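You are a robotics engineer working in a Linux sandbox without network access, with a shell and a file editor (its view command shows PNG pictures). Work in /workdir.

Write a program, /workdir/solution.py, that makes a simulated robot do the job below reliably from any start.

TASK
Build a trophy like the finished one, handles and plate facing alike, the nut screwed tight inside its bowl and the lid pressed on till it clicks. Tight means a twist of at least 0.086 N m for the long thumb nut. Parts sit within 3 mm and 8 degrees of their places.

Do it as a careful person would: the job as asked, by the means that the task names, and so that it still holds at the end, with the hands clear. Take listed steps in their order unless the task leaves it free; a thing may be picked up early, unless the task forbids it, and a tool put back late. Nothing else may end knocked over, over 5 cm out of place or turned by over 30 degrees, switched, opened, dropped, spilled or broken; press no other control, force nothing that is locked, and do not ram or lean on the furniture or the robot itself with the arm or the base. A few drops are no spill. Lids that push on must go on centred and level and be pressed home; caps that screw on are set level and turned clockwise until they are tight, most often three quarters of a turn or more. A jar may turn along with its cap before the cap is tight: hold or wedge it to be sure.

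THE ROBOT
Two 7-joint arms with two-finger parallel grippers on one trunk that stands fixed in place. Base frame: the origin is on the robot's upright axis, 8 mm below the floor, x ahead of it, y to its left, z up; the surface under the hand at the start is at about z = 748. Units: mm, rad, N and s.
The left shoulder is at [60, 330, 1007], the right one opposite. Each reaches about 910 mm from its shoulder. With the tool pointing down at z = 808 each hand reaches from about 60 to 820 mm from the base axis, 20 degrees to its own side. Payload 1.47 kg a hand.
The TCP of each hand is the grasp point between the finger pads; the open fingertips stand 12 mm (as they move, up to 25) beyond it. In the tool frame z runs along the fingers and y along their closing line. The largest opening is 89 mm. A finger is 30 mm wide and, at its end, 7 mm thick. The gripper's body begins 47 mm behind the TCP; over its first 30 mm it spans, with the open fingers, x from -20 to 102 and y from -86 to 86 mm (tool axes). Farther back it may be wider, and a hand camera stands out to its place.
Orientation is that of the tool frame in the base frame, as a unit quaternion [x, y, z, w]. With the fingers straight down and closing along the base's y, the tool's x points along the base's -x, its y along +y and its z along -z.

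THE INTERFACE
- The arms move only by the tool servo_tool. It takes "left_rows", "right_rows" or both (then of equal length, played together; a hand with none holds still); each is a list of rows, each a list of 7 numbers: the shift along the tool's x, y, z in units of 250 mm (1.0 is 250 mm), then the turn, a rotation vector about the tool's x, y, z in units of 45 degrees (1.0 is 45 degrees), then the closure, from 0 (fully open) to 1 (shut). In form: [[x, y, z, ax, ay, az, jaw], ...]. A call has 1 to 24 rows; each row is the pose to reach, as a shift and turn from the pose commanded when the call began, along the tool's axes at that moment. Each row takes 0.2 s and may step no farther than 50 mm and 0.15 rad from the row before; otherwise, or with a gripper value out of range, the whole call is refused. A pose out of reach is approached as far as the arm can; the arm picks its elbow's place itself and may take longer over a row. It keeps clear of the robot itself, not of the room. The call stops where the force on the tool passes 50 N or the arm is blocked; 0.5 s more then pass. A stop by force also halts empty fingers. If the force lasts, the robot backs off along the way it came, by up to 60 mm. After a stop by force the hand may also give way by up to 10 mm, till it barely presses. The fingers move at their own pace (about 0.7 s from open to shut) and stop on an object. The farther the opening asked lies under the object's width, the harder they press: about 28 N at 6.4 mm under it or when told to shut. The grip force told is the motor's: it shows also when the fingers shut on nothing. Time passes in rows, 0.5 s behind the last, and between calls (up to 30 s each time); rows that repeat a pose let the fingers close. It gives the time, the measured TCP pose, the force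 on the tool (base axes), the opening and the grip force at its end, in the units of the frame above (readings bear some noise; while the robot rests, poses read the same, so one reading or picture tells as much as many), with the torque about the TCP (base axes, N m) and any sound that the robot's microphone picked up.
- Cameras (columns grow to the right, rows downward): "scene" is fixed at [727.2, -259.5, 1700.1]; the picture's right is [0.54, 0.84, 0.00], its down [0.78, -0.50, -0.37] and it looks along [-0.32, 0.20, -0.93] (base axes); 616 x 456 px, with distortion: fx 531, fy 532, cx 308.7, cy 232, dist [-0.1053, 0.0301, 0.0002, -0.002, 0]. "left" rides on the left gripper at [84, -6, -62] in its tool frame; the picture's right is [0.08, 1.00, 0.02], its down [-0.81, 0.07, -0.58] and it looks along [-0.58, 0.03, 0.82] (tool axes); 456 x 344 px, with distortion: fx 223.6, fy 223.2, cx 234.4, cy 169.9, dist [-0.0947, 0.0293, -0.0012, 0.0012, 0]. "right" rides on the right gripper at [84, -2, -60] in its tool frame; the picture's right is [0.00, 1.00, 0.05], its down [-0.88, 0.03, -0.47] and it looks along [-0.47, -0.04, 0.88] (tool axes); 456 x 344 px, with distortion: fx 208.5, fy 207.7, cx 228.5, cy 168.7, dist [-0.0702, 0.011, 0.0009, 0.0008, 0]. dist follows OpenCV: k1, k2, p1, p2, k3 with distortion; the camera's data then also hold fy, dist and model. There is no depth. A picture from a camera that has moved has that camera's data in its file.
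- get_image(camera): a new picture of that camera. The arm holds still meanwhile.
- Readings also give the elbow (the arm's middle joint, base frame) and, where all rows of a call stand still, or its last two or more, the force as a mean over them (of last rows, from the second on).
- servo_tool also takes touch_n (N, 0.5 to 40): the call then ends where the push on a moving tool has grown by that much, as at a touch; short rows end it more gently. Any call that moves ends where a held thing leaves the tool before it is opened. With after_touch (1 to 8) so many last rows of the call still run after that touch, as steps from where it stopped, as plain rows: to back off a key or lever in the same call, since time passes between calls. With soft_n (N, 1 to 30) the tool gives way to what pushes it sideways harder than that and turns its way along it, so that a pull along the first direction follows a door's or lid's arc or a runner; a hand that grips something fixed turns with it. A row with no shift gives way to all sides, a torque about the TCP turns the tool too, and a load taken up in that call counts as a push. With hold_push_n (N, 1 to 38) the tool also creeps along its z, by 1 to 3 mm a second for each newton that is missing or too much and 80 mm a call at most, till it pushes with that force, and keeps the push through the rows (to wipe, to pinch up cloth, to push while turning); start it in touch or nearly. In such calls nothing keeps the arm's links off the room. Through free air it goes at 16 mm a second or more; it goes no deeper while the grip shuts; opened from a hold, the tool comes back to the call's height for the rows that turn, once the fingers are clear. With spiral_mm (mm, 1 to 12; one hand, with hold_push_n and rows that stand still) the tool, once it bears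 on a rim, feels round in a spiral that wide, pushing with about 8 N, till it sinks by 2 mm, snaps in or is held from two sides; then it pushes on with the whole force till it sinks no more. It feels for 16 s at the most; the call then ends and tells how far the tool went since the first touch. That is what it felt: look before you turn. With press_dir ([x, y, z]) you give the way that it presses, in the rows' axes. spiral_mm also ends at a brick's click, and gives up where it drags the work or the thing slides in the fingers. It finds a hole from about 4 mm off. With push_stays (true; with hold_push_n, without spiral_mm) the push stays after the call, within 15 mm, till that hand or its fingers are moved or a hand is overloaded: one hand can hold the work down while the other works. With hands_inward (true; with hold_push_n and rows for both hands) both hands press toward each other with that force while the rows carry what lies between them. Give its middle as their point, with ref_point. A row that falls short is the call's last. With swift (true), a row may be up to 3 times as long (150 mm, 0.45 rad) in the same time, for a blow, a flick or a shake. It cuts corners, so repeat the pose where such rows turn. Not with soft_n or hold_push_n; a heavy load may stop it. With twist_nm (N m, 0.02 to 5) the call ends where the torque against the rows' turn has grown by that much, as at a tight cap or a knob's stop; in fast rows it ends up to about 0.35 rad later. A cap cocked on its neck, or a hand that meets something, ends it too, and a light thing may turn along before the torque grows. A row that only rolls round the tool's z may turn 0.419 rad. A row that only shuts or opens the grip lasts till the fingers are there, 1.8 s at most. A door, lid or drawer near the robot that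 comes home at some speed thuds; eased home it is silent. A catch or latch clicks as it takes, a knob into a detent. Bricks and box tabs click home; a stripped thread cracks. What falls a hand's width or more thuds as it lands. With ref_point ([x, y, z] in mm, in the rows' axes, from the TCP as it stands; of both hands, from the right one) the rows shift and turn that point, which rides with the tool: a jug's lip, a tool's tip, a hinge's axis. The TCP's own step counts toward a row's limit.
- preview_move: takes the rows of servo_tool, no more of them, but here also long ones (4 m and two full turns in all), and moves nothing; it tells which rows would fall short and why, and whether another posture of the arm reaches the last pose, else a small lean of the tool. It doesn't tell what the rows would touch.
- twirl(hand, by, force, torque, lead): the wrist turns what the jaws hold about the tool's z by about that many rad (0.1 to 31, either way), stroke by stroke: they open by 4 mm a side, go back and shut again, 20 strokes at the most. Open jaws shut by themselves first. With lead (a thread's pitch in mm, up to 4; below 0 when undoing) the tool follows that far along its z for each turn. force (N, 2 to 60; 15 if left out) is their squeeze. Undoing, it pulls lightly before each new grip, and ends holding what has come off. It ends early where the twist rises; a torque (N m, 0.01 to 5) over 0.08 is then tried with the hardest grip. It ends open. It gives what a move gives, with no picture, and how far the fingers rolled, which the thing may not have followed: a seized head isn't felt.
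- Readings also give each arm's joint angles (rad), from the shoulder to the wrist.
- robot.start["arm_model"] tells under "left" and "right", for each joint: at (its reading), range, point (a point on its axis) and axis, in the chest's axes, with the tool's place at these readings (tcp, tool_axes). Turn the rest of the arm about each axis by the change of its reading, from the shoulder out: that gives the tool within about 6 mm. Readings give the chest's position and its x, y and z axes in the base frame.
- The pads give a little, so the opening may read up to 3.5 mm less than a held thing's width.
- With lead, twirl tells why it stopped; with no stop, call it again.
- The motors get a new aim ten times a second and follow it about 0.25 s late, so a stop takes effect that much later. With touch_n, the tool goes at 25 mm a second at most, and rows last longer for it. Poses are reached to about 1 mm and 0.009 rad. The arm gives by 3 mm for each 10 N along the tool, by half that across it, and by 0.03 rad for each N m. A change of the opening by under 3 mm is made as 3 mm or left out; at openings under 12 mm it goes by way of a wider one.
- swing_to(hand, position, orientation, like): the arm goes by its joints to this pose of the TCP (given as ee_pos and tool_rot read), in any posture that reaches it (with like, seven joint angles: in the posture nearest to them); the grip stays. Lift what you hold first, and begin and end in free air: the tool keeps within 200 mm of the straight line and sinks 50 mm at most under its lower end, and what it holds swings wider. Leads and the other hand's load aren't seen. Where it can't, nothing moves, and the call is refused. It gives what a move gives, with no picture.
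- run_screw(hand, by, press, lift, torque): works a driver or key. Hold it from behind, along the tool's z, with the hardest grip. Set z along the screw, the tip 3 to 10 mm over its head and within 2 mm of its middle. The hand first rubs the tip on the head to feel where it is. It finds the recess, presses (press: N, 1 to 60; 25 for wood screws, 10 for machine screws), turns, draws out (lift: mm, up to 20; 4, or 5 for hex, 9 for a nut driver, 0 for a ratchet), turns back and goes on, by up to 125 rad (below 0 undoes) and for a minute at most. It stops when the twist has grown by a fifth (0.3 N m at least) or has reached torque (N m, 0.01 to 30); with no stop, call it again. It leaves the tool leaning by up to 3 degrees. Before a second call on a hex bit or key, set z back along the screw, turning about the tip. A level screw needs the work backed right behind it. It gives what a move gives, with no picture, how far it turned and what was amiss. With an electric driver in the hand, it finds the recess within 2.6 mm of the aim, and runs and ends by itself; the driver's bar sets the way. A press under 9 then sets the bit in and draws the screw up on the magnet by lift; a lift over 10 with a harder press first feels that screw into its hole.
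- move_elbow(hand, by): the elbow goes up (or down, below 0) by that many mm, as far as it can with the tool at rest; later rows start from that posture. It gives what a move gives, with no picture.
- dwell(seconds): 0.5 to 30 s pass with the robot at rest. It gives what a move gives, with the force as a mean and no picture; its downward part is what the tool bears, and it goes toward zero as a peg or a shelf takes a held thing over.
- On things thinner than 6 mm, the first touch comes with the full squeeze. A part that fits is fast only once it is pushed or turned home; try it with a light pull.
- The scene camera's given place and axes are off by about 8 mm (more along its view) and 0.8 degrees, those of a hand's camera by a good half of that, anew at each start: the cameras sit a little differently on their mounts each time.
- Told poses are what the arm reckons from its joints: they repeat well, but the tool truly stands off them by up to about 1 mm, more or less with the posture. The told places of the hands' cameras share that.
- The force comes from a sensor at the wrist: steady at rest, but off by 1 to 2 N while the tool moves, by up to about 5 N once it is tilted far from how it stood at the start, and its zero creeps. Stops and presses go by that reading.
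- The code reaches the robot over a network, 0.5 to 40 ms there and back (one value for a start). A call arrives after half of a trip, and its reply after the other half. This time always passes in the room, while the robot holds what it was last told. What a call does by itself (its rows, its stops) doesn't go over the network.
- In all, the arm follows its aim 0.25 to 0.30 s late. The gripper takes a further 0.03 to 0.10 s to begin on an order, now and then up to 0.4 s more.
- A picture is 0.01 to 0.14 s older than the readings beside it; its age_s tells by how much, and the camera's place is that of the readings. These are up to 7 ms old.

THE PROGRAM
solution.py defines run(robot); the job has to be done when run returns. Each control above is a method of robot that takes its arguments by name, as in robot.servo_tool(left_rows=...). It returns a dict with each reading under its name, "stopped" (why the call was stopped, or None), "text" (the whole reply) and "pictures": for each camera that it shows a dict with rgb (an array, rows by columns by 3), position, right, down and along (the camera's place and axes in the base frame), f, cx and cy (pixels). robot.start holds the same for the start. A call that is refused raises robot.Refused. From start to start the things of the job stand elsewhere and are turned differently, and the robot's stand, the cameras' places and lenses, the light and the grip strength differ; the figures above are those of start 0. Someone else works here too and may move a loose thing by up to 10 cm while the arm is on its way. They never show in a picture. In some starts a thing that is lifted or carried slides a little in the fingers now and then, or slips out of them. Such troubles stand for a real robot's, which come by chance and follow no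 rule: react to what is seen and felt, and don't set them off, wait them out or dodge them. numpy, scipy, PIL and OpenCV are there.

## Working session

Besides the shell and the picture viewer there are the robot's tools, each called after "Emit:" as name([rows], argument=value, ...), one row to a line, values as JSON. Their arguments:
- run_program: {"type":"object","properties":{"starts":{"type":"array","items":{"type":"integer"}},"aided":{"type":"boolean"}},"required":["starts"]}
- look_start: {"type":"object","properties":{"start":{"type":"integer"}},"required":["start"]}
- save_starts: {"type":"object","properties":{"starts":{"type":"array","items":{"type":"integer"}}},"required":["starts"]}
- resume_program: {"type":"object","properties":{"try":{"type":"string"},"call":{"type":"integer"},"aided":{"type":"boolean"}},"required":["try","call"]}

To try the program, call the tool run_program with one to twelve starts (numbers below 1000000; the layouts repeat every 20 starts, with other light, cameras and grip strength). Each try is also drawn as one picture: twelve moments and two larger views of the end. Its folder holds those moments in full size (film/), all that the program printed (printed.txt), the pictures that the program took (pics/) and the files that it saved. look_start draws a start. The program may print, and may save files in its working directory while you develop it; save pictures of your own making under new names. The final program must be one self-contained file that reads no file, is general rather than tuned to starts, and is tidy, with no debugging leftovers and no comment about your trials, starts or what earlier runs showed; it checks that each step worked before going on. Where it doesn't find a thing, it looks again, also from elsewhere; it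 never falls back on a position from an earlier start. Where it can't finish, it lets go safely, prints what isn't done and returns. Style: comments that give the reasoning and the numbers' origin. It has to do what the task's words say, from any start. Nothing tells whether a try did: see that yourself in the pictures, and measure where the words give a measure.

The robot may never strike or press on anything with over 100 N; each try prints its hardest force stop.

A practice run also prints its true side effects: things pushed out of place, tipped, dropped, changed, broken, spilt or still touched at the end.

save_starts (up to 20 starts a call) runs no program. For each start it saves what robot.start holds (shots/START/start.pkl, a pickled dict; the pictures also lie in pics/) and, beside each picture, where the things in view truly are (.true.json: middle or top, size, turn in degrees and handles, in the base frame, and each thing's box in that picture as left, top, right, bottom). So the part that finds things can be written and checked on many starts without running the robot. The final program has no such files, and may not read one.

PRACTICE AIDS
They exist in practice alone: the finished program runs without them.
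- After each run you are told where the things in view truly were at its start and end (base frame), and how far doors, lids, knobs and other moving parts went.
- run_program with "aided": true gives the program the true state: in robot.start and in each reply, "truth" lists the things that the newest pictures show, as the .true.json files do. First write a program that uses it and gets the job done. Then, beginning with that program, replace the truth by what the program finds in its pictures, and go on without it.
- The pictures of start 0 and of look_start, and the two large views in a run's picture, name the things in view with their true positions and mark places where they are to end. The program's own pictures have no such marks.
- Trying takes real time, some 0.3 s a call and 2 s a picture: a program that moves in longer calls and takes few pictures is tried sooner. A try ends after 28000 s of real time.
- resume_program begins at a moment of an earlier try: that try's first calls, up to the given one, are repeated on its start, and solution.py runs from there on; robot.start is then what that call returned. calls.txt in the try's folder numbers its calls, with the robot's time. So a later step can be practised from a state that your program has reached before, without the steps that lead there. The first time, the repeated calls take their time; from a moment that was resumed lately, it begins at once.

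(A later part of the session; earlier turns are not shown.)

Emit:
run_program(starts=[210,211,212,213,214,215,216,217,218,219])

```text
start 210: the program ran to its end; ended at 846 s after 349 calls; force stops 0; side effects: none; picture: runs/038_start210/film.png
truly, at the start (base frame, mm): marble trophy base middle [460.0, -45.0, 810.0], turned -165.0 degrees; trophy plate middle [502.0, -315.0, 755.0], turned 102.0 degrees; trophy plinth middle [503.0, -231.0, 746.0], turned 65.0 degrees; trophy collar middle [436.0, -170.0, 743.0], turned 29.0 degrees; trophy column middle [412.0, -265.0, 760.0], turned -72.0 degrees; trophy collar middle [443.0, 185.0, 743.0], turned -154.0 degrees; trophy stem middle [469.0, 120.0, 751.0], turned -162.0 degrees; trophy bowl middle [506.0, 219.0, 757.0], turned -130.0 degrees; long thumb nut middle [595.0, -416.0, 743.0], turned 178.0 degrees; star lid middle [539.0, 124.0, 770.0], turned 165.0 degrees; red trophy parts tray middle [472.0, -252.0, 744.0], turned -106.0 degrees; blunt pencil middle [623.0, -527.0, 739.0], turned 81.0 degrees; blue trophy parts tray middle [500.0, 156.0, 742.0], turned -73.0 degrees; blunt pencil middle [672.0, -557.0, 739.0], turned 87.0 degrees; paint brush middle [641.0, -258.0, 741.0], turned 76.0 degrees; paint brush middle [678.0, -286.0, 741.0], turned 84.0 degrees
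truly, at the end (base frame, mm): marble trophy base middle [460.0, -46.0, 810.0], turned -165.0 degrees; trophy plate middle [448.0, -5.0, 781.0], turned -165.0 degrees; trophy plinth middle [463.0, -60.0, 772.0], turned 105.0 degrees; trophy collar middle [463.0, -60.0, 833.0], turned -121.0 degrees; trophy column middle [463.0, -60.0, 808.0], turned 123.0 degrees; trophy collar middle [463.0, -59.0, 783.0], turned -49.0 degrees; trophy stem middle [463.0, -60.0, 849.0], turned -5.0 degrees; trophy bowl middle [463.0, -59.0, 879.0], turned 15.0 degrees; star lid middle [463.0, -59.0, 922.0], turned 16.0 degrees; finished trophy middle [605.0, 421.0, 844.0], turned -115.0 degrees
Setback with the nut: the nut isn't where it was
The trophy is built: the nut is tight and the lid has clicked.

start 211: the program ran to its end; ended at 638 s after 269 calls; force stops 0; side effects: none; picture: runs/038_start211/film.png
truly, at the start (base frame, mm): marble trophy base middle [548.0, -127.0, 808.0], turned -1.0 degrees; trophy plate middle [625.0, -394.0, 753.0], turned -11.0 degrees; trophy plinth middle [624.0, -292.0, 744.0], turned -85.0 degrees; trophy collar middle [562.0, -267.0, 741.0], turned 96.0 degrees; trophy column middle [560.0, -354.0, 758.0], turned 39.0 degrees; trophy collar middle [531.0, 133.0, 741.0], turned -96.0 degrees; trophy stem middle [515.0, 78.0, 749.0], turned 60.0 degrees; trophy bowl middle [616.0, 138.0, 755.0], turned 70.0 degrees; long thumb nut middle [601.0, -500.0, 741.0], turned 112.0 degrees; star lid middle [594.0, 8.0, 768.0], turned -34.0 degrees; blue trophy parts tray middle [572.0, 73.0, 740.0], turned -97.0 degrees; red trophy parts tray middle [592.0, -329.0, 742.0], turned -97.0 degrees
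truly, at the end (base frame, mm): marble trophy base middle [549.0, -126.0, 808.0], turned -1.0 degrees; trophy plate middle [548.0, -168.0, 779.0], turned -1.0 degrees; trophy plinth middle [548.0, -112.0, 770.0], turned -91.0 degrees; trophy collar middle [548.0, -112.0, 781.0], turned 14.0 degrees; trophy column middle [549.0, -113.0, 806.0], turned -10.0 degrees; trophy collar middle [549.0, -113.0, 831.0], turned -82.0 degrees; trophy stem middle [549.0, -113.0, 847.0], turned 81.0 degrees; trophy bowl middle [549.0, -113.0, 877.0], turned -2.0 degrees; long thumb nut middle [549.0, -112.0, 890.0], turned -104.0 degrees; star lid middle [549.0, -113.0, 920.0], turned 179.0 degrees
The trophy is built: the nut is tight and the lid has clicked.

start 212: the program ran to its end; ended at 764 s after 318 calls; force stops 0; side effects: none; picture: runs/038_start212/film.png
truly, at the start (base frame, mm): marble trophy base middle [555.0, 123.0, 817.0], turned -152.0 degrees; trophy plate middle [503.0, 311.0, 762.0], turned -83.0 degrees; trophy plinth middle [462.0, 402.0, 753.0], turned 28.0 degrees; trophy collar middle [411.0, 359.0, 750.0], turned -164.0 degrees; trophy column middle [447.0, 283.0, 767.0], turned -131.0 degrees; trophy collar middle [406.0, -52.0, 750.0], turned -28.0 degrees; trophy stem middle [451.0, -146.0, 758.0], turned -72.0 degrees; trophy bowl middle [482.0, -50.0, 764.0], turned 142.0 degrees; long thumb nut middle [537.0, -113.0, 754.0], turned 31.0 degrees; star lid middle [570.0, -228.0, 773.0], turned -73.0 degrees; red trophy parts tray middle [470.0, 322.0, 751.0], turned -61.0 degrees; finished trophy middle [465.0, 567.0, 851.0], turned -109.0 degrees; blue trophy parts tray middle [485.0, -100.0, 749.0], turned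 -70.0 degrees; greeting card middle [665.0, 472.0, 743.0], turned -76.0 degrees; greeting card middle [658.0, 576.0, 743.0], turned -79.0 degrees; award card middle [739.0, 199.0, 744.0], turned -78.0 degrees
truly, at the end (base frame, mm): marble trophy base middle [555.0, 123.0, 817.0], turned -152.0 degrees; trophy plate middle [536.0, 161.0, 788.0], turned -152.0 degrees; trophy plinth middle [562.0, 111.0, 779.0], turned -151.0 degrees; trophy collar middle [562.0, 111.0, 790.0], turned -135.0 degrees; trophy column middle [562.0, 112.0, 815.0], turned -169.0 degrees; trophy collar middle [562.0, 111.0, 840.0], turned -55.0 degrees; trophy stem middle [562.0, 111.0, 856.0], turned -22.0 degrees; trophy bowl middle [562.0, 112.0, 886.0], turned 29.0 degrees; long thumb nut middle [562.0, 111.0, 899.0], turned 122.0 degrees; star lid middle [562.0, 112.0, 929.0], turned -152.0 degrees; finished trophy middle [465.0, 567.0, 851.0], turned -109.0 degrees; red trophy parts tray middle [470.0, 322.0, 751.0], turned -62.0 degrees
Setback with the collar: the hand met something on its way to the collar
The trophy is built: the nut is tight and the lid has clicked.

start 213: the program ran to its end; ended at 776 s after 322 calls; force stops 0; side effects: none; picture: runs/038_start213/film.png
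truly, at the start (base frame, mm): marble trophy base middle [609.0, -8.0, 808.0], turned 75.0 degrees; trophy plate middle [497.0, -158.0, 753.0], turned 77.0 degrees; trophy plinth middle [514.0, -286.0, 744.0], turned -29.0 degrees; trophy collar middle [595.0, -245.0, 741.0], turned -144.0 degrees; trophy column middle [586.0, -184.0, 758.0], turned 142.0 degrees; trophy collar middle [508.0, 141.0, 741.0], turned -164.0 degrees; trophy stem middle [549.0, 224.0, 749.0], turned 166.0 degrees; trophy bowl middle [442.0, 180.0, 755.0], turned 167.0 degrees; long thumb nut middle [610.0, -334.0, 741.0], turned 29.0 degrees; star lid middle [482.0, 260.0, 768.0], turned 91.0 degrees; blue trophy parts tray middle [509.0, 216.0, 740.0], turned 76.0 degrees; red trophy parts tray middle [544.0, -218.0, 742.0], turned 99.0 degrees; finished trophy middle [557.0, 394.0, 842.0], turned -104.0 degrees
truly, at the end (base frame, mm): marble trophy base middle [609.0, -8.0, 808.0], turned 75.0 degrees; trophy plate middle [649.0, -19.0, 779.0], turned 75.0 degrees; trophy plinth middle [596.0, -5.0, 770.0], turned 75.0 degrees; trophy collar middle [595.0, -4.0, 781.0], turned -174.0 degrees; trophy column middle [596.0, -4.0, 806.0], turned -143.0 degrees; trophy collar middle [596.0, -4.0, 831.0], turned -164.0 degrees; trophy stem middle [596.0, -5.0, 847.0], turned -106.0 degrees; trophy bowl middle [596.0, -5.0, 877.0], turned -106.0 degrees; star lid middle [596.0, -5.0, 920.0], turned -106.0 degrees; finished trophy middle [557.0, 394.0, 842.0], turned -104.0 degrees
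The trophy is built: the nut is tight and the lid has clicked.

start 214: the program ran to its end; ended at 879 s after 378 calls; force stops 0; side effects: none; picture: runs/038_start214/film.png
truly, at the start (base frame, mm): marble trophy base middle [501.0, 15.0, 822.0], turned -128.0 degrees; trophy plate middle [442.0, -238.0, 767.0], turned 13.0 degrees; trophy plinth middle [488.0, -148.0, 758.0], turned -154.0 degrees; trophy collar middle [415.0, -74.0, 755.0], turned 51.0 degrees; trophy column middle [376.0, -163.0, 772.0], turned 25.0 degrees; trophy collar middle [406.0, 315.0, 755.0], turned -26.0 degrees; trophy stem middle [429.0, 233.0, 763.0], turned -30.0 degrees; trophy bowl middle [479.0, 270.0, 769.0], turned 134.0 degrees; long thumb nut middle [430.0, 190.0, 771.0], turned -11.0 degrees; star lid middle [509.0, 178.0, 782.0], turned -100.0 degrees; red trophy parts tray middle [437.0, -162.0, 756.0], turned -117.0 degrees; paint brush middle [587.0, -186.0, 753.0], turned 83.0 degrees; blue trophy parts tray middle [459.0, 239.0, 754.0], turned -83.0 degrees; paint brush middle [626.0, -170.0, 753.0], turned 88.0 degrees; blunt pencil middle [516.0, -416.0, 751.0], turned 124.0 degrees; finished trophy middle [526.0, 493.0, 856.0], turned -101.0 degrees
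truly, at the end (base frame, mm): marble trophy base middle [506.0, 9.0, 822.0], turned -127.0 degrees; trophy plate middle [473.0, 35.0, 793.0], turned -127.0 degrees; trophy plinth middle [518.0, 1.0, 784.0], turned -127.0 degrees; trophy collar middle [518.0, 1.0, 845.0], turned -121.0 degrees; trophy column middle [517.0, 1.0, 820.0], turned -103.0 degrees; trophy collar middle [517.0, 1.0, 795.0], turned 29.0 degrees; trophy stem middle [517.0, 0.0, 861.0], turned -165.0 degrees; trophy bowl middle [517.0, 1.0, 891.0], turned 52.0 degrees; star lid middle [517.0, 1.0, 934.0], turned 53.0 degrees; finished trophy middle [526.0, 493.0, 856.0], turned -101.0 degrees; blunt pencil middle [516.0, -416.0, 751.0], turned 124.0 degrees; sharpener crank middle [644.0, -689.0, 876.0], turned to -0.0 degrees (shut 0.0, open 360.0)
truly, parts that move: sharpener crank turns from 0 (shut) to 360 (open) degrees: -0 at the start, -0 to -0 on the way, -0 at the end; glue gun stand switch turns from -12 (shut) to 12 (open) degrees: -12 at the start, -12 to -12 on the way, -12 at the end; shavings drawer slides from 0 (shut) to 60 (open) mm: 0 at the start, 0 to 0 on the way, 0 at the end
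Setback with the collar: the collar isn't where it was
The trophy is built: the nut is tight and the lid has clicked.

start 215: the program ran to its end; ended at 703 s after 300 calls; force stops 0; side effects: none; picture: runs/038_start215/film.png
truly, at the start (base frame, mm): marble trophy base middle [567.0, 127.0, 818.0], turned 139.0 degrees; trophy plate middle [445.0, -40.0, 764.0], turned -16.0 degrees; trophy plinth middle [458.0, -129.0, 755.0], turned 76.0 degrees; trophy collar middle [526.0, -126.0, 752.0], turned 95.0 degrees; trophy column middle [522.0, -68.0, 769.0], turned -128.0 degrees; trophy collar middle [523.0, 277.0, 752.0], turned 129.0 degrees; trophy stem middle [491.0, 335.0, 760.0], turned -57.0 degrees; trophy bowl middle [426.0, 261.0, 766.0], turned -147.0 degrees; long thumb nut middle [614.0, -251.0, 752.0], turned 167.0 degrees; star lid middle [524.0, -264.0, 774.0], turned 40.0 degrees; red trophy parts tray middle [496.0, -95.0, 753.0], turned 91.0 degrees; blue trophy parts tray middle [472.0, 320.0, 751.0], turned 104.0 degrees; paint brush middle [654.0, -102.0, 749.0], turned 91.0 degrees; paint brush middle [694.0, -90.0, 749.0], turned 102.0 degrees
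truly, at the end (base frame, mm): marble trophy base middle [561.0, 126.0, 818.0], turned 141.0 degrees; trophy plate middle [588.0, 159.0, 790.0], turned 141.0 degrees; trophy plinth middle [552.0, 115.0, 781.0], turned -129.0 degrees; trophy collar middle [552.0, 115.0, 842.0], turned -123.0 degrees; trophy column middle [552.0, 115.0, 817.0], turned -162.0 degrees; trophy collar middle [553.0, 115.0, 792.0], turned 171.0 degrees; trophy stem middle [552.0, 115.0, 858.0], turned -113.0 degrees; trophy bowl middle [553.0, 115.0, 888.0], turned -40.0 degrees; long thumb nut middle [552.0, 115.0, 901.0], turned 129.0 degrees; star lid middle [553.0, 115.0, 930.0], turned -39.0 degrees; finished trophy middle [493.0, 603.0, 853.0], turned -95.0 degrees; blue trophy parts tray middle [472.0, 320.0, 751.0], turned 104.0 degrees
truly, parts that move: glue gun stand switch turns from -12 (shut) to 12 (open) degrees: -12 at the start, -12 to -12 on the way, -12 at the end
The trophy is built: the nut is tight and the lid has clicked.

start 216: the program ran to its end; ended at 648 s after 279 calls; force stops 0; side effects: none; picture: runs/038_start216/film.png
truly, at the start (base frame, mm): marble trophy base middle [465.0, 122.0, 810.0], turned 93.0 degrees; trophy plate middle [495.0, 261.0, 756.0], turned -160.0 degrees; trophy plinth middle [541.0, 355.0, 747.0], turned -165.0 degrees; trophy collar middle [446.0, 398.0, 744.0], turned -87.0 degrees; trophy column middle [427.0, 277.0, 761.0], turned 165.0 degrees; trophy collar middle [491.0, -38.0, 744.0], turned 162.0 degrees; trophy stem middle [486.0, -113.0, 752.0], turned -111.0 degrees; trophy bowl middle [543.0, -84.0, 758.0], turned 167.0 degrees; long thumb nut middle [573.0, -264.0, 744.0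], turned -78.0 degrees; star lid middle [555.0, -154.0, 770.0], turned -10.0 degrees; blue trophy parts tray middle [514.0, -114.0, 743.0], turned -95.0 degrees; red trophy parts tray middle [486.0, 317.0, 745.0], turned -102.0 degrees; paint brush middle [673.0, -50.0, 741.0], turned 103.0 degrees; paint brush middle [710.0, -101.0, 741.0], turned 97.0 degrees; finished trophy middle [497.0, 519.0, 845.0], turned -36.0 degrees; blunt pencil middle [667.0, -328.0, 740.0], turned 105.0 degrees
truly, at the end (base frame, mm): marble trophy base middle [465.0, 122.0, 810.0], turned 93.0 degrees; trophy plate middle [506.0, 125.0, 782.0], turned 93.0 degrees; trophy plinth middle [450.0, 121.0, 773.0], turned -87.0 degrees; trophy collar middle [451.0, 121.0, 834.0], turned -144.0 degrees; trophy column middle [450.0, 122.0, 809.0], turned -101.0 degrees; trophy collar middle [450.0, 122.0, 784.0], turned 51.0 degrees; trophy stem middle [451.0, 122.0, 850.0], turned 177.0 degrees; trophy bowl middle [450.0, 122.0, 880.0], turned -86.0 degrees; star lid middle [450.0, 122.0, 922.0], turned 93.0 degrees; finished trophy middle [497.0, 519.0, 845.0], turned -36.0 degrees
The trophy is built: the nut is tight and the lid has clicked.

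start 217: the program ran to its end; ended at 1577 s after 648 calls; force stops 0; side effects: none; picture: runs/038_start217/film.png
truly, at the start (base frame, mm): marble trophy base middle [563.0, -82.0, 820.0], turned -114.0 degrees; trophy plate middle [556.0, 91.0, 766.0], turned -76.0 degrees; trophy plinth middle [558.0, 184.0, 757.0], turned -5.0 degrees; trophy collar middle [472.0, 171.0, 754.0], turned 75.0 degrees; trophy column middle [512.0, 97.0, 771.0], turned -180.0 degrees; trophy collar middle [397.0, -211.0, 754.0], turned -109.0 degrees; trophy stem middle [384.0, -267.0, 762.0], turned 85.0 degrees; trophy bowl middle [457.0, -246.0, 768.0], turned -77.0 degrees; long thumb nut middle [425.0, -348.0, 758.0], turned 148.0 degrees; star lid middle [471.0, -447.0, 776.0], turned -153.0 degrees; red trophy parts tray middle [538.0, 133.0, 755.0], turned -82.0 degrees; blue trophy parts tray middle [441.0, -273.0, 753.0], turned -98.0 degrees; finished trophy middle [655.0, 376.0, 855.0], turned -113.0 degrees; paint brush middle [634.0, -355.0, 751.0], turned 81.0 degrees; paint brush middle [663.0, -327.0, 751.0], turned 84.0 degrees; greeting card middle [799.0, 138.0, 746.0], turned -54.0 degrees
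truly, at the end (base frame, mm): marble trophy base middle [563.0, -82.0, 820.0], turned -114.0 degrees; trophy plate middle [524.0, -65.0, 792.0], turned -114.0 degrees; trophy plinth middle [575.0, -87.0, 783.0], turned -114.0 degrees; trophy collar middle [576.0, -87.0, 794.0], turned 165.0 degrees; trophy column middle [575.0, -88.0, 819.0], turned 92.0 degrees; trophy collar middle [575.0, -88.0, 844.0], turned 138.0 degrees; trophy stem middle [576.0, -87.0, 860.0], turned 174.0 degrees; trophy bowl middle [575.0, -87.0, 890.0], turned -115.0 degrees; long thumb nut middle [575.0, -88.0, 903.0], turned 109.0 degrees; star lid middle [520.0, -473.0, 763.0], turned -81.0 degrees
Setback with the lid: stopped in row 10 (right hand): the held thing left the tool; the commanded pose is now the measured one
Setback with the lid: the lid isn't where it was
Setback with the lid: the lid isn't where it was
Setback with the lid: the lid isn't where it was
Setback with the lid: the lid isn't where it was
Setback with the lid: the lid isn't where it was
Setback with the lid: the lid isn't where it was
Setback with the lid: the lid isn't where it was
Setback with the lid: the lid isn't where it was
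Setback with the lid: the lid isn't where it was
Setback with the lid: the lid isn't where it was
Setback with the lid: the lid isn't where it was
Not done, still to be fitted: lid

start 218: the program ran to its end; ended at 720 s after 315 calls; force stops 0; side effects: none; picture: runs/038_start218/film.png
truly, at the start (base frame, mm): marble trophy base middle [696.0, -93.0, 805.0], turned -59.0 degrees; trophy plate middle [502.0, -249.0, 751.0], turned -82.0 degrees; trophy plinth middle [497.0, -341.0, 742.0], turned 11.0 degrees; trophy collar middle [587.0, -351.0, 739.0], turned 92.0 degrees; trophy column middle [574.0, -218.0, 756.0], turned 178.0 degrees; trophy collar middle [656.0, 10.0, 739.0], turned -73.0 degrees; trophy stem middle [671.0, 114.0, 747.0], turned -34.0 degrees; trophy bowl middle [582.0, 63.0, 753.0], turned 114.0 degrees; long thumb nut middle [567.0, -476.0, 739.0], turned 120.0 degrees; star lid middle [585.0, 145.0, 765.0], turned -63.0 degrees; blue trophy parts tray middle [622.0, 101.0, 738.0], turned 75.0 degrees; red trophy parts tray middle [539.0, -274.0, 740.0], turned 92.0 degrees
truly, at the end (base frame, mm): marble trophy base middle [682.0, -122.0, 805.0], turned -59.0 degrees; trophy plate middle [646.0, -143.0, 777.0], turned -58.0 degrees; trophy plinth middle [694.0, -114.0, 768.0], turned 31.0 degrees; trophy collar middle [694.0, -114.0, 779.0], turned -4.0 degrees; trophy column middle [694.0, -114.0, 804.0], turned 75.0 degrees; trophy collar middle [694.0, -114.0, 829.0], turned 167.0 degrees; trophy stem middle [694.0, -114.0, 845.0], turned -147.0 degrees; trophy bowl middle [694.0, -114.0, 875.0], turned 121.0 degrees; star lid middle [694.0, -114.0, 917.0], turned 121.0 degrees
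The trophy is built: the nut is tight and the lid has clicked.

start 219: the program ran to its end; ended at 852 s after 363 calls; force stops 0; side effects: none; picture: runs/038_start219/film.png
truly, at the start (base frame, mm): marble trophy base middle [629.0, 160.0, 811.0], turned 53.0 degrees; trophy plate middle [591.0, -9.0, 757.0], turned -150.0 degrees; trophy plinth middle [600.0, -121.0, 748.0], turned 15.0 degrees; trophy collar middle [668.0, -91.0, 745.0], turned 113.0 degrees; trophy column middle [666.0, -25.0, 762.0], turned 60.0 degrees; trophy collar middle [595.0, 328.0, 745.0], turned 158.0 degrees; trophy stem middle [576.0, 391.0, 753.0], turned 169.0 degrees; trophy bowl middle [501.0, 317.0, 759.0], turned -13.0 degrees; long thumb nut middle [564.0, 445.0, 749.0], turned -22.0 degrees; star lid middle [648.0, -218.0, 767.0], turned 34.0 degrees; blue trophy parts tray middle [543.0, 356.0, 744.0], turned 105.0 degrees; red trophy parts tray middle [631.0, -63.0, 746.0], turned 103.0 degrees; finished trophy middle [556.0, 615.0, 845.0], turned -24.0 degrees; greeting card middle [725.0, 473.0, 737.0], turned -103.0 degrees; paint brush middle [752.0, -59.0, 742.0], turned 97.0 degrees; greeting card middle [746.0, 590.0, 737.0], turned -80.0 degrees
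truly, at the end (base frame, mm): marble trophy base middle [629.0, 160.0, 811.0], turned 53.0 degrees; trophy plate middle [663.0, 135.0, 783.0], turned 53.0 degrees; trophy plinth middle [619.0, 168.0, 774.0], turned -37.0 degrees; trophy collar middle [618.0, 169.0, 785.0], turned 71.0 degrees; trophy column middle [619.0, 169.0, 810.0], turned 115.0 degrees; trophy collar middle [619.0, 169.0, 834.0], turned -17.0 degrees; trophy stem middle [619.0, 169.0, 850.0], turned -124.0 degrees; trophy bowl middle [619.0, 169.0, 880.0], turned 52.0 degrees; long thumb nut middle [618.0, 169.0, 893.0], turned -120.0 degrees; star lid middle [619.0, 169.0, 923.0], turned 53.0 degrees; finished trophy middle [556.0, 615.0, 845.0], turned -24.0 degrees
truly, parts that move: sharpener crank turns from 0 (shut) to 360 (open) degrees: -0 at the start, -0 to -0 on the way, -0 at the end
Setback with the lid: the arm fell short of its aim
The trophy is built: the nut is tight and the lid has clicked.
```

View /workdir/runs/038_start217/film.png

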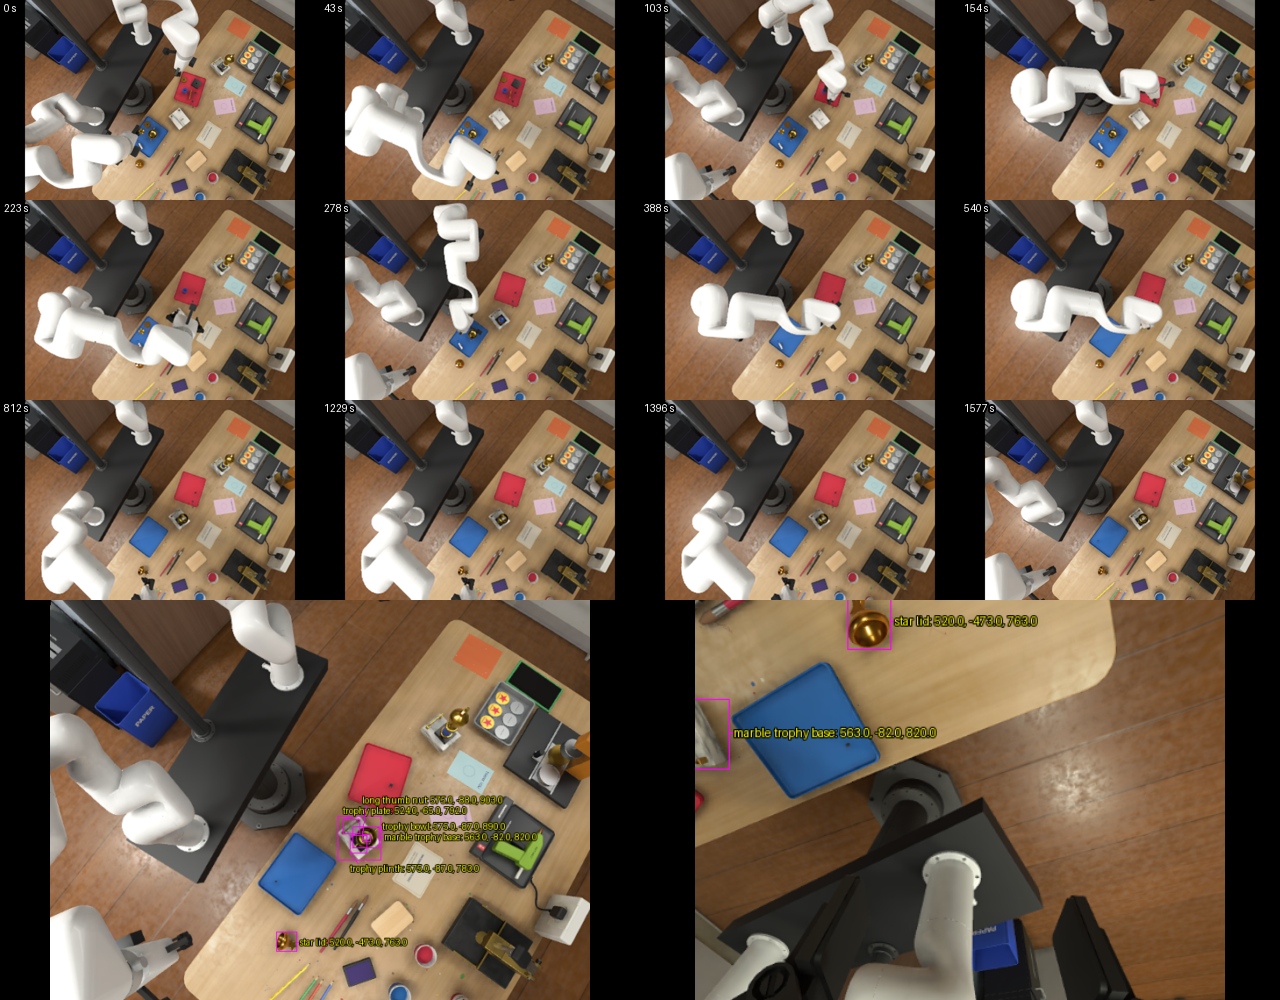

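```bash
cd /workdir; ls runs/038_start217 runs/038_start217/pics | head -30; ls runs/038_start217/pics | wc -l; grep -n "left the tool" runs/038_start217/calls.txt | head; sed -n 265,330p runs/038_start217/calls.txt | cut -c1-170; wc -l dev/p*.py
```

```text
runs/038_start217:
calls.txt
film
film.png
pics
printed.txt
solution.py

runs/038_start217/pics:
000_left.json
000_left.png
000_right.json
000_right.png
000_scene.json
000_scene.png
005_left.json
005_left.png
007_left.json
007_left.png
009_left.json
009_left.png
012_left.json
012_left.png
014_left.json
014_left.png
017_left.json
017_left.png
020_right.json
020_right.png
023_right.json
422
265 643.0 s servo_tool
266 647.2 s servo_tool
267 647.2 s get_image
268 648.2 s servo_tool
269 649.6 s servo_tool
270 651.0 s servo_tool
271 653.5 s servo_tool
272 654.5 s servo_tool
273 656.0 s swing_to
274 657.6 s servo_tool
275 659.1 s swing_to
276 659.1 s get_image
277 660.7 s swing_to
278 660.7 s get_image
279 662.9 s swing_to
280 662.9 s get_image
281 666.8 s swing_to
282 666.8 s get_image
283 669.2 s swing_to
284 669.2 s get_image
285 674.7 s swing_to
286 674.7 s get_image
287 677.7 s swing_to
288 679.2 s swing_to
289 679.3 s get_image
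290 680.8 s swing_to
291 680.9 s get_image
292 683.0 s swing_to
293 683.0 s get_image
294 686.9 s swing_to
295 687.0 s get_image
296 689.3 s swing_to
297 689.4 s get_image
298 694.8 s swing_to
299 694.9 s get_image
300 728.0 s swing_to
301 730.8 s servo_tool
302 730.8 s get_image
303 733.0 s servo_tool
304 737.1 s servo_tool
305 737.2 s get_image
306 739.4 s servo_tool
307 741.3 s swing_to
308 742.7 s servo_tool
309 744.1 s swing_to
310 744.1 s get_image
311 745.8 s swing_to
312 745.9 s get_image
313 748.1 s swing_to
314 748.1 s get_image
315 752.0 s swing_to
316 752.0 s get_image
317 754.4 s swing_to
318 754.4 s get_image
319 759.8 s swing_to
320 759.8 s get_image
321 762.3 s swing_to
322 763.8 s swing_to
323 763.8 s get_image
324 765.6 s swing_to
325 765.7 s get_image
326 767.9 s swing_to
327 767.9 s get_image
328 771.8 s swing_to
329 771.8 s get_image
330 774.1 s swing_to
  308 dev/p1_geom.py
  277 dev/p2_vision.py
  214 dev/p3_find.py
  255 dev/p4_arm.py
  242 dev/p5_plan.py
  518 dev/p6_task.py
 1814 total
```

```bash
cd /workdir && cat dev/p3_find.py
```

```text
# --------------------------------------------------------------------- the bench

NOMINAL_TABLE = 745.0      # the robot stands up to about 15 mm higher or lower than this
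SEEN = 0.4                 # real things get a support of 0.45 to 0.9, look-alikes up to 0.4
DISTINCT = ["bowl", "lid", "plinth", "column", "collar", "stem", "plate", "nut"]
SHARP = ["bowl", "plinth", "column", "collar"]     # their edges are fit to calibrate by


class Setback(Exception):
    """A step didn't work out."""


def grid(step, height):
    """Points all over the part of the table that the arms can reach."""
    return np.stack(np.broadcast_arrays(np.arange(200, 850, step)[:, None],
                                        np.arange(-750, 750, step), height), -1).astype(float)


def aim_camera(view):
    """Corrects a camera's told place roughly, by where it sees its own open fingers."""
    steps = np.arange(-16.0, 17)
    shifts = box(steps, steps, 2 * steps)          # the error is largest along the view
    matched, shown = view.scan(OpenFingers, view.tool, shifts @ view.camera[:3, :3].T,
                               view.framed)[:, 0]
    view.arm.mount = view.arm.mount @ pose(-shifts[(matched / (shown + 100)).argmax()])


def calibrate(fingers, views, things):
    """Fits both cameras' mounts, the things' places and their common height all at once:
    the fingers fix where a camera sits, and views from all sides fix where it looks.
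    Returns by how much the things, and so the table, rose."""
    arms = [view.arm for view in fingers]
    give = np.array(([5] * 3 + [0.006] * 3) * 2 + [10] + [10, 10, 0.2] * len(things))
    total = np.zeros(len(give))
    for reach in (6, 4, 3, 2, 2):
        normal, pull = np.diag(give ** -2), -total * give ** -2
        sights = [(view, None) for view in fingers] + [
            (view, k) for k, thing in enumerate(things) for view in seeing(views, thing.middle, 12)]
        for view, k in sights:
            columns = [6 * arms.index(view.arm) + axis for axis in range(6)]
            if k is None:
                points, gain, offsets, _ = evidence(view, OpenFingers, view.tool, reach,
                                                    mask=view.framed)
                terms, weight = -twist_terms(points, gain, view.camera), 10
            else:
                points, gain, offsets, _ = evidence(view, things[k].shape, things[k].pose, reach)
                own = twist_terms(points, gain, pose(things[k].middle))[:, (2, 0, 1, 5)]
                terms, weight = np.hstack([-twist_terms(points, gain, view.camera), own]), 1
                columns += [12, 13 + 3 * k, 14 + 3 * k, 15 + 3 * k]
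            normal[np.ix_(columns, columns)] += weight * terms.T @ terms
            pull[columns] += weight * terms.T @ offsets
        step = np.linalg.solve(normal, pull)
        total += step
        for arm, change in zip(arms, step[:12].reshape(2, 6)):
            arm.mount = nudged(arm.mount, arm.mount, change)
        for thing, (x, y, yaw) in zip(things, step[13:].reshape(-1, 3)):
            thing.pose = nudged(thing.pose, pose(thing.middle), (x, y, step[12], 0, 0, yaw))
    return total[12]


def bore(views, at):
    """How much the foot of a nut that lies at this pose varies from left to right: over 0.13
    for the dark bore, under 0.08 for the closed end. It is where the nut's gleam stops."""
    view = min(views, key=lambda view: view.camera[:3, 3] @ at[:3, 2])
    rows = moved(at, box((0,), np.arange(-4.0, 5), np.arange(-5, 5, 0.25))).reshape(9, -1, 3)
    gleam = lightness(view, rows + 8 * Z).mean(0)
    foot = rows[:, gaussian_filter1d(gleam, 5, order=1, mode="nearest").argmax()]
    return lightness(view, foot + np.arange(-2, 4.1, 0.5)[:, None, None] * Z).std(1).max()


def lettering(views, at):
    """How well the front of a plate at this pose shows a short line over a long one: about
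    0.75 if it does, 0.35 upside down, and 0.2 for the smooth back. Unseen, it gets 0.55."""
    x, z = np.meshgrid(np.arange(-25, 25.1, 0.5), np.arange(4, 30.1, 0.5))
    inked = (abs(x) < 12) & (abs(z - 21) < 3) | (abs(x) < 19) & (abs(z - 12.5) < 3)
    faces = [lightness(view, moved(at, np.dstack([x, 0 * x - 1.5, z])))
             for view in views if moved(inv(at), view.camera[:3, 3])[1] < -20]
    pattern, *faces = (cv2.GaussianBlur(image, (0, 0), 2) - cv2.GaussianBlur(image, (0, 0), 12)
                       for image in np.float32([~inked] + faces))     # without grain and shading
    return max((cv2.matchTemplate(face, pattern[6:-6, 6:-6], cv2.TM_CCOEFF_NORMED).max()
                for face in faces), default=0.55)


class Bench:
    """The table and the things on it, as the pictures show them."""

    def __init__(self, fingers, views):
        self.table, self.trays, self.parts, self.base = NOMINAL_TABLE, [], [], None
        for view in fingers:
            aim_camera(view)
            spots = grid(12, self.table)[20:45].reshape(-1, 3)       # mostly bare wood
            view.arm.wood = view.arm.wood + typical(np.vstack([
                colours(other, spots) for other in views if other.arm is view.arm]))
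        self.find_trays(views, np.arange(-21.0, 22, 3))
        self.table = np.mean([tray.pose[2, 3] for tray in self.trays])
        self.table += calibrate(fingers, views, self.settle(self.trays))
        models = search("finished trophy", views, grid(3, self.table).reshape(-1, 3), [pose()])
        self.keep_out = [Thing("keep-out", it.pose) for it in models[:1] if it.support > 0.35]
        self.take_stock(views, [name for name, _ in PLACES])
        sharp = [part for part in self.parts if part.name in SHARP]
        self.table += calibrate(fingers, views, [self.base] + sharp)
        for thing in self.settle(self.trays + self.parts):
            fit(thing, seeing(views, thing.middle, 8))

    def others(self, without=None):
        return [thing for thing in self.trays + self.keep_out + [self.base] + self.parts
                if thing is not without]

    def named(self, name):
        return [part for part in self.parts if part.name == name]

    def forget(self, name):
        """Without the base, nothing else is trusted either."""
        self.parts = [part for part in self.parts if name not in (part.name, "base")]

    def find_trays(self, views, heights):
        """The reddest and the bluest patch give the trays, and their rims the exact places."""
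        spots, steps = grid(4, self.table), np.arange(-21.0, 22, 3)
        mosaic = np.nan_to_num(typical([colours(view, spots) for view in views]))
        trays = []
        for name, hue in (("red tray", (1, -1, 0)), ("blue tray", (-1, 0, 1))):
            tint = mosaic @ hue - cv2.blur(mosaic @ hue, (30, 30)).max() / 2
            patches = cv2.connectedComponents(np.uint8(tint > 0))[1]
            patch = spots[patches == np.bincount(patches.ravel(), tint.ravel()).argmax()]
            middle = (*cv2.minAreaRect(np.float32(patch[:, :2]))[0], self.table)
            trays += search(name, views, middle + box(steps, steps, heights),
                            resting_poses(name), give=UPRIGHT if heights.any() else RESTING)[:1]
        if all(tray.support < SEEN for tray in trays):
            raise Setback("the trays can't be found")
        self.trays, red = trays, trays[0]
        red.pose = max(red.pose, red.pose @ turn(np.pi * Z), key=lambda at: fit(
            Thing("holder", at @ pose(HOLDER)), seeing(views, red.middle, 8), SEATED).support)

    def floor(self, points):
        """The points, moved up or down onto the table, a tray's floor or the base."""
        points = points * (X + Y) + self.table * Z
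        levels = [(tray, (103, 83), TRAY_FLOOR) for tray in self.trays]
        if self.base:
            levels.append((self.base, (45, 55), BASE_TOP))
        for thing, half_size, height in levels:
            inside = (abs(moved(inv(thing.pose), points))[..., :2] < half_size).all(-1)
            points[inside, 2] = self.table + height
        return points

    def settle(self, things):
        for thing in things:
            if thing in self.trays:
                thing.pose[2, 3] = self.table
            else:
                thing.pose[2, 3] += self.floor(thing.middle)[2] - thing.corners[:, 2].min()
        return things

    def take_stock(self, views, names, fell_at=None):
        """Finds the base and the named parts, of which the first is likeliest to have fallen."""
        spots = self.floor(grid(3, self.table).reshape(-1, 3))
        spots = spots[np.min([norm(spots - tray.middle, axis=1) for tray in self.trays], 0) < 350]
        for thing in self.keep_out:
            spots = spots[thing.distance(spots + Z) > 0]
        if not self.base or fit(self.base, seeing(views, self.base.middle, 8)).support < SEEN:
            found = search("base", views, spots * (X + Y) + self.table * Z, resting_poses("base"),
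                           self.trays + self.keep_out, shape=self.base and self.base.shape)
            trace("stock base", *found[:2])
            if not found or found[0].support < 0.35:
                raise Setback("the base can't be found")
            self.base = self.base or found[0]
            self.base.pose = found[0].pose
        self.parts, self.felt = [], []             # felt: where fingers met something unseen
        for name in sorted(names, key=DISTINCT.index):
            find = functools.partial(self.find_part, name, views, self.floor(spots))
            self.parts += (name != names[0] and find(None)) or find(fell_at)

    def find_part(self, name, views, spots, fell_at):
        """A list of the one best match or of none."""
        others, rests = self.others(), resting_poses(name, fell_at is not None or name == "nut")
        found = search(name, views, spots, rests, others)
        if fell_at is not None:                    # there it may be half hidden, or propped up
            near = spots[norm((spots - fell_at)[:, :2], axis=1) < 80]
            propped = [part for rise in (5, 13)    # leaning on a peg or a rim, or on top of it
                       for part in search(name, views, near + rise * Z, rests, others, PROPPED)]
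            for part in propped:
                part.support -= 0.1                # what its freedom alone gains
            found += search(name, views, near, rests, others) + propped
        trace("stock", name, *sorted(found, key=lambda part: -part.support)[:2])
        found = [part for part in found if part.support > SEEN
                 and all(other.distance(part.middle[None]) > 0 for other in others)]
        if not found:
            return []
        part = max(found, key=lambda part: part.support)
        if part.upright:                           # the search makes little of handles and star
            part = fit_turned(name, part.pose, seeing(views, part.middle, 8), RESTING, others)
        return [part]

    def map_surface(self, views):
        """Edges that no known thing explains are clutter; smooth wood is room to put things."""
        spots = self.floor(grid(2.5, self.table))
        samples = []
        for view in views:
            pixels = view.project(spots + 5 * Z)
            rough = lookup(norm(np.dstack(view.slopes), axis=2), pixels)
            seen = lookup(view.uncovered(self.others()), pixels)
            sample = np.dstack([rough, colours(view, spots)])
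            samples.append(np.where(seen[..., None], sample, np.nan))
        rough, red, green, blue = np.nan_to_num(typical(samples), nan=-9).transpose(2, 0, 1)
        cluttered = cv2.medianBlur(np.uint8(rough > 0.06), 3) > 0
        self.clutter = spots[cluttered] + 14 * Z              # as high as the trays' pegs
        bare = (rough < 0.05) & (abs(green) < 0.35) & (abs(red - blue) < 0.2)
        room = 2.5 * cv2.distanceTransform(cv2.medianBlur(np.uint8(bare), 5), cv2.DIST_L2, 5)
        self.bare = np.dstack([spots, room])[::4, ::4].reshape(-1, 4)

    def obstacles(self, without=None):
        return np.vstack([moved(thing.pose, thing.shape.skin) for thing in self.others(without)]
                         + self.felt)
```

```bash
cd /workdir && sed -n 1,270p dev/p6_task.py
```

```text
# ----------------------------------------------------------------------- the job

# Where the left hand takes its pictures (x, y, yaw and tilt in degrees); the right mirrors it.
SURVEY = [(440, 470, 0, 30), (440, 250, 0, 30), (440, 30, 0, 30),
          (560, 120, -90, 10), (520, 200, -165, 10), (560, 330, 90, 10)]
# Later surveys add these, so as to see what was hidden or in glare.
ELSEWHERE = [(0, 0, 0, 0), (30, 50, 25, -10), (-20, -30, -10, -10)]
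NUT_TRAVEL = 6.0           # from resting on the thread to tight: six turns of 1 mm
TIGHT = 0.12               # N m: the task's 0.086, and 0.03 for the wrist sensor's error
ABOVE = 35.0               # from this far over the rod, the camera sees its tip past the part
TRIES = 12                 # for each part


def entry_height(name):
    """The height above the table at which a part's foot meets what guides it."""
    return {"plate": BASE_TOP + POST_HEIGHT, "lid": 162.0}.get(name, ROD_TOP)


def skew(part, seat):
    """By how much a part is turned out of its place."""
    turned = turn_of(inv(seat) @ part.pose)[2]
    return wrapped(turned, PERIOD[part.name]) if part.name in PERIOD else 0.0


class Builder:
    """Does the job step by step; done counts the PLACES that are filled."""

    def __init__(self, robot):
        self.arms = [Arm(robot, "left"), Arm(robot, "right")]
        self.bench, self.held, self.done = None, None, 0
        self.arrived = False                   # the next part may be on the trophy already
        self.last_held = pose()                # a part's pose when a hand last had it
        self.elsewhere = itertools.cycle(ELSEWHERE)
        self.sides = itertools.cycle(rad((0, 50, -50)))

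    @property
    def clicked(self):
        return any(arm.heard_click for arm in self.arms)

    def count_done(self, done):
        """What is on the trophy counts as part of the base from then on."""
        self.done, self.arrived = done, False
        self.bench.base.shape = Shape(SHAPES["base"].pieces + [
            moved(place, piece) for name, place in PLACES[:done] for piece in SHAPES[name].pieces
        ], spacing=3.5)
        for arm in self.arms:
            arm.heard_click = False

    # ---- looking

    def go(self, arm, at, opening=OPEN):
        """Takes an empty hand to a pose, with the other one out of its way."""
        for other in self.arms:
            if other is not arm:
                other.park()
        arm.travel(at, opening)

    def widest(self, at, least):
        """How far the jaws may open here, to give the camera a free view."""
        points = self.bench.obstacles()
        return max([least] + [width for width in (50, OPEN) if room(at, points, width, least) > 10])

    def survey(self):
        """Finds the base and all parts that are still needed, in twelve pictures."""
        fingers, views, stops = [], [], np.add(SURVEY, next(self.elsewhere))
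        for arm in self.arms:
            pictures = []
            for x, y, yaw, tilt in stops:
                self.go(arm, tool_pose((x, arm.side * y, CRUISE), arm.side * rad(yaw), rad(tilt)))
                pictures.append(arm.picture())
            views += [View(picture, arm, OPEN) for picture in pictures]
            # In the mean of all pictures only the fingers stay sharp.
            mean = np.uint8(np.mean([picture["rgb"] for picture in pictures], 0))
            fingers.append(View(dict(pictures[0], rgb=mean), arm, OPEN))
        if self.bench is None:
            self.bench = Bench(fingers, views)
        else:
            names = [name for name, _ in PLACES[self.done:]]
            self.bench.find_trays(views, np.zeros(1))
            self.bench.take_stock(views, names, fell_at=self.last_held[:3, 3])
        self.bench.map_surface(views)
        trace("SURVEY", self.bench.table, *self.bench.trays, self.bench.base)

    def look_at(self, point, bearing, distance=170):
        """A picture of a point from about 60 degrees above it, and from about this side."""
        points = self.bench.obstacles()
        arms = sorted(self.arms, key=lambda arm: norm(arm.aim[:3, 3] - point))
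        for slack, farther, arm, (yaw, tilt) in itertools.product(
                rad((0, 20, -20, 40, -40)), (0, 40, 90), arms, rad([(0, 0), (180, 60)])):
            at = tool_pose(0, bearing + slack + yaw, tilt)
            at[:3, 3] = point - moved(at @ arm.mount, (distance + farther) * Z)
            if at[2, 3] > self.bench.table + 70 and room(at, points) > 15 and arm.reaches(at):
                self.go(arm, at)
                return arm.view()
        raise Setback("no camera can get near")

    def lose(self, part, why):
        self.bench.forget(part.name)
        raise Setback(f"the {part.name} {why}")

    def confirm(self, part, views, earlier=()):
        """Corrects a part's pose by closer pictures, or counts it as lost if it isn't there."""
        others, give = self.bench.others(part), SEATED if earlier else RESTING
        probe = fit(Thing(part.name, part.pose), views, give, (8, 6, 4, 3, 2), others)
        trace("confirm", probe, probe.share)
        # A part that is there gets 0.45 to 0.9, a lying nut as little as 0.3, bare table up to 0.2.
        if probe.share < (0.26 if part.looks is NUT_GLEAM else 0.33):
            self.lose(part, "isn't where it was")
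        part.pose = fit(part if earlier else probe, [*views, *earlier], others=others).pose

    def find_again(self, thing, arm, shift):
        """Finds a thing that this hand has just moved, within 30 mm of the expected shift."""
        arm.set_jaws(self.widest(arm.aim, arm.opening))
        steps = np.arange(-30.0, 31, 1.5)
        spots = thing.pose[:3, 3] + shift + box(steps, steps, (0,))
        found = search(thing.name, [arm.view()], spots, resting_poses(thing.name),
                       self.bench.others(thing), shape=thing.shape)
        if not found or found[0].support < SEEN:
            self.lose(thing, "was lost from sight")
        thing.pose = found[0].pose

    def inspect(self, part):
        """Looks at both sides of the plate, or both ends of a lying nut, to tell its way round."""
        mark, axis, flips = (lettering, X, (X, Y, Z)) if part.name == "plate" else (bore, Y, (X,))
        bearing = heading(part.pose[:3, :3] @ axis)
        views = [self.look_at(part.middle, bearing + side) for side in rad((-90, 90))]
        if part.name == "plate" and not part.upright:    # two sides show whether it is propped up
            flat, propped = (fit(copy.copy(part), views, give, (10, 8, 6, 4, 3, 2))
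                             for give in (RESTING, PROPPED))
            trace("propped?", flat, propped)
            if propped.support > flat.support + 0.15:
                part.pose = propped.pose
        self.confirm(part, views)
        ways = [part.pose] + [part.pose @ part.half_turn(flip) for flip in flips]
        # A plate mostly topples about its length: hidden lines still run the way that they did.
        marks = [mark(views, at) + 0.01 * at[:3, 0] @ self.last_held[:3, 0] for at in ways]
        part.pose = ways[np.argmax(marks)]
        trace("inspect", np.array(marks) * 100, part)
        if part.name == "plate" and max(marks) < 0.5:
            self.lose(part, "can't be read")
        return views

    def hold_of(self, part, move, view):
        """How the part really sits in the fingers. One picture hardly tells a slide from a
        shift aside, so it takes the least of both that explains the picture."""
        gripped, ratings = view.tool @ inv(move.hold), {}
        trace("expected", Thing(part.name, gripped))
        closing, axis = view.tool[:3, 1], gripped[:3, 2]
        for slide in np.arange(-0.7 * SLIDE, 1.5 * SLIDE):
            slid = raised(gripped, -slide)
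            probe = fit(Thing(part.name, slid), [view], HELD, (4, 3, 2, 2), [self.bench.base],
                        np.c_[np.cross(closing, axis), closing, axis])
            shift = norm((probe.pose - slid)[:2, 3])
            ratings[probe] = probe.support - 0.07 * shift - 0.05 * (slide != 0)
        part.pose = max(ratings, key=ratings.get).pose
        trace("in hand", max(ratings, key=ratings.get), (part.pose - gripped)[:3, 3])
        return inv(part.pose) @ view.tool

    def find_base(self, view, part):
        """Refines the base's pose, or takes a new one if it has clearly been pushed."""
        base = self.bench.base
        pushed = fit(copy.copy(base), [view], RESTING, (8, 6, 6, 4, 3, 2, 2), [part])
        probe = fit(copy.copy(base), [view], KNOWN, (6, 4, 3, 2, 2), [part])
        level = view.tool[2, 2] > -0.4         # such a hand may hide nearly all of the trophy
        if pushed.support > probe.support + 0.08 and not level:
            probe = pushed
        trace("base", probe, "PUSHED" * (probe is pushed))
        if probe.support > 0.35:
            base.pose = probe.pose
        elif not level:
            self.lose(base, "isn't where it was")

    def on_trophy(self, name, place, view=None):
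        """The part as a picture shows it in its place, turned whichever way, or None."""
        base = self.bench.base
        part = Thing(name, base.pose @ place)
        view = view or self.look_at(part.middle, heading(-base.pose[:3, 1]) + next(self.sides), 200)
        self.find_base(view, part)
        if name == "plate":                    # its slot leaves it no turn
            fit(part, [view], SEATED, others=[base])
        else:
            part = fit_turned(name, part.pose, [view], SEATED, [base])
        trace("placed", part)
        off = norm((part.pose - base.pose @ place)[:3, 3])
        return part if part.support > SEEN and off < 3 else None

    # ---- handling

    def grasp(self, part, move, lift, views=()):
        """Comes down on a part and shuts the jaws on it, looking twice on the way."""
        arm = move.arm
        above = raised(part.pose @ move.hold, lift)
        self.go(arm, above, self.widest(above, move.opening))
        self.confirm(part, [arm.view()], views)
        take, arm.opening, self.last_held = part.pose @ move.hold, move.opening, part.pose
        arm.follow([arm.aim, raised(take, lift)])
        if arm.lower(take[2, 3], 4) and arm.aim[2, 3] > take[2, 3] + 1.5:
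            self.bench.felt.append(arm.tips)
            raise Setback(f"the hand met something on its way to the {part.name}")
        self.confirm(part, [arm.view()], views)
        self.shut_on(part, arm, move.width)

    def shut_on(self, part, arm, width):
        opening = arm.opening
        arm.set_jaws(0)
        trace("gripped", arm.width, arm.read("finger_force"))
        if arm.width > width + 4:
            self.bench.felt.append(arm.tips)
            arm.set_jaws(opening)
            raise Setback(f"the jaws met something beside the {part.name}")
        if arm.width < max(width - 4.5, width / 2):            # the pads give by up to 3.5
            arm.set_jaws(opening)
            self.lose(part, "wasn't between the jaws")

    def pick(self, part, move, lift, views):
        self.grasp(part, move, lift, views)
        self.held = part, move, part.pose, lift
        move.arm.follow([raised(move.arm.aim, 15)], 5)         # slowly off a peg
        move.arm.follow([raised(move.arm.aim, lift - 15)], 15)

    def let_go(self, move, rise):
        move.arm.set_jaws(max(move.width + 8, 14))
        self.held, self.last_held = None, move.arm.aim @ inv(move.hold)
        move.arm.follow([raised(move.arm.aim, rise)], 15)

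    def set_down(self, part, move, rest, rise):
        move.arm.follow(carrying_way(self.bench, part, move, raised(rest @ move.hold, rise)), 30)
        move.arm.lower((rest @ move.hold)[2, 3] - 3, 3)
        part.pose = rest
        self.let_go(move, rise)

    def thread(self, part, move, place):
        """Carries the held part over its place, feels it onto the rod or into the slot,
        and lowers it until it bears."""
        arm, base = move.arm, self.bench.base
        entry = entry_height(part.name) - place[2, 3]
        planned = base.pose @ place @ move.twin @ move.hold
        arm.follow(carrying_way(self.bench, part, move, raised(planned, entry + ABOVE)), 30)
        self.arrived = True
        for _ in range(3):
            view = arm.view()
            hold = self.hold_of(part, move, view)
            self.find_base(view, part)
            seat = base.pose @ place @ move.twin @ hold
            lowest = min(seat[2, 3], planned[2, 3])
            arm.follow([raised(seat, entry + SLIDE)], 10)
            arm.lower(lowest + entry - 5, 1.5)                 # slowly where it may strike
            home = self.coax(arm, lowest, seat[2, 3] + SLIDE, shallow=entry < SLIDE)
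            trace("seated", (arm.tool - seat)[:3, 3], home)
            if arm.width < 1:
                raise Setback(f"the {part.name} slipped out")
            if arm.aim[2, 3] < lowest - 4.9 and self.done > 1:
                self.count_done(self.done - 1)
                raise Setback(f"nothing bears the {part.name}")
            # The plate can also go down outside its posts, 6 mm across from the slot.
            across = (arm.aim - seat)[:3, 3] @ base.pose[:3, 1]
            if (home and (part.name != "plate" or abs(across) < 3.5)) or arm.stuck():
                return
            arm.follow([raised(arm.aim, planned[2, 3] + entry + ABOVE - arm.aim[2, 3])], 5)
        raise Setback(f"the {part.name} doesn't go down to its place")

    @staticmethod
    def coax(arm, lowest, highest, shallow):
        """Lowers a part past what it catches on. Returns whether it is home, which is between
        two heights of the hand. A spiral comes last: it drags the trophy once the part is in."""
        for _ in range(8):
            if not arm.lower(lowest - 5, 3) or (touch := arm.aim[2, 3]) < lowest + 2.5:
                return True
            arm.push_down(FIRM, [arm.aim] * 6)
            trace("CAUGHT", touch - lowest, arm.aim[2, 3] - lowest)
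```

```bash
cd /workdir && cat dev/t45.py; export OMP_NUM_THREADS=1 OPENBLAS_NUM_THREADS=1; python3 dev/t45.py runs/038_start217 520 -473 763 70 300 289 291 293 295 297 299 302 305
```

```text
"t45.py run x y z margin size n|idx..: crops of a final-build run's pictures round a point"
exec(open('/workdir/dev/env.py').read())
run=sys.argv[1]; P=np.array(sys.argv[2:5],float); m=float(sys.argv[5]); size=int(sys.argv[6])
F=sorted(glob.glob(f'/workdir/runs/{run}/pics/*.png'))[3:]; ims=[]
for i in map(int,sys.argv[7:]):
    f=F[i]; d=json.load(open(f[:-4]+'.json')); d['rgb']=cv2.imread(f)[:,:,::-1].copy()
    a=FakeArm(); a.told_mount=a.mount=pose((84,0,-61)); v=View(d,a,89)
    ims.append(draw(v,[],size=size,around=P+box((-m,m),(-m,m),(0,)),text=f'{i} '+os.path.basename(f)))
tile(ims,min(len(ims),4))Traceback (most recent call last):
  File "/workdir/dev/t45.py", line 6, in <module>
    f=F[i]; d=json.load(open(f[:-4]+'.json')); d['rgb']=cv2.imread(f)[:,:,::-1].copy()
      ~^^^
IndexError: list index out of range
```

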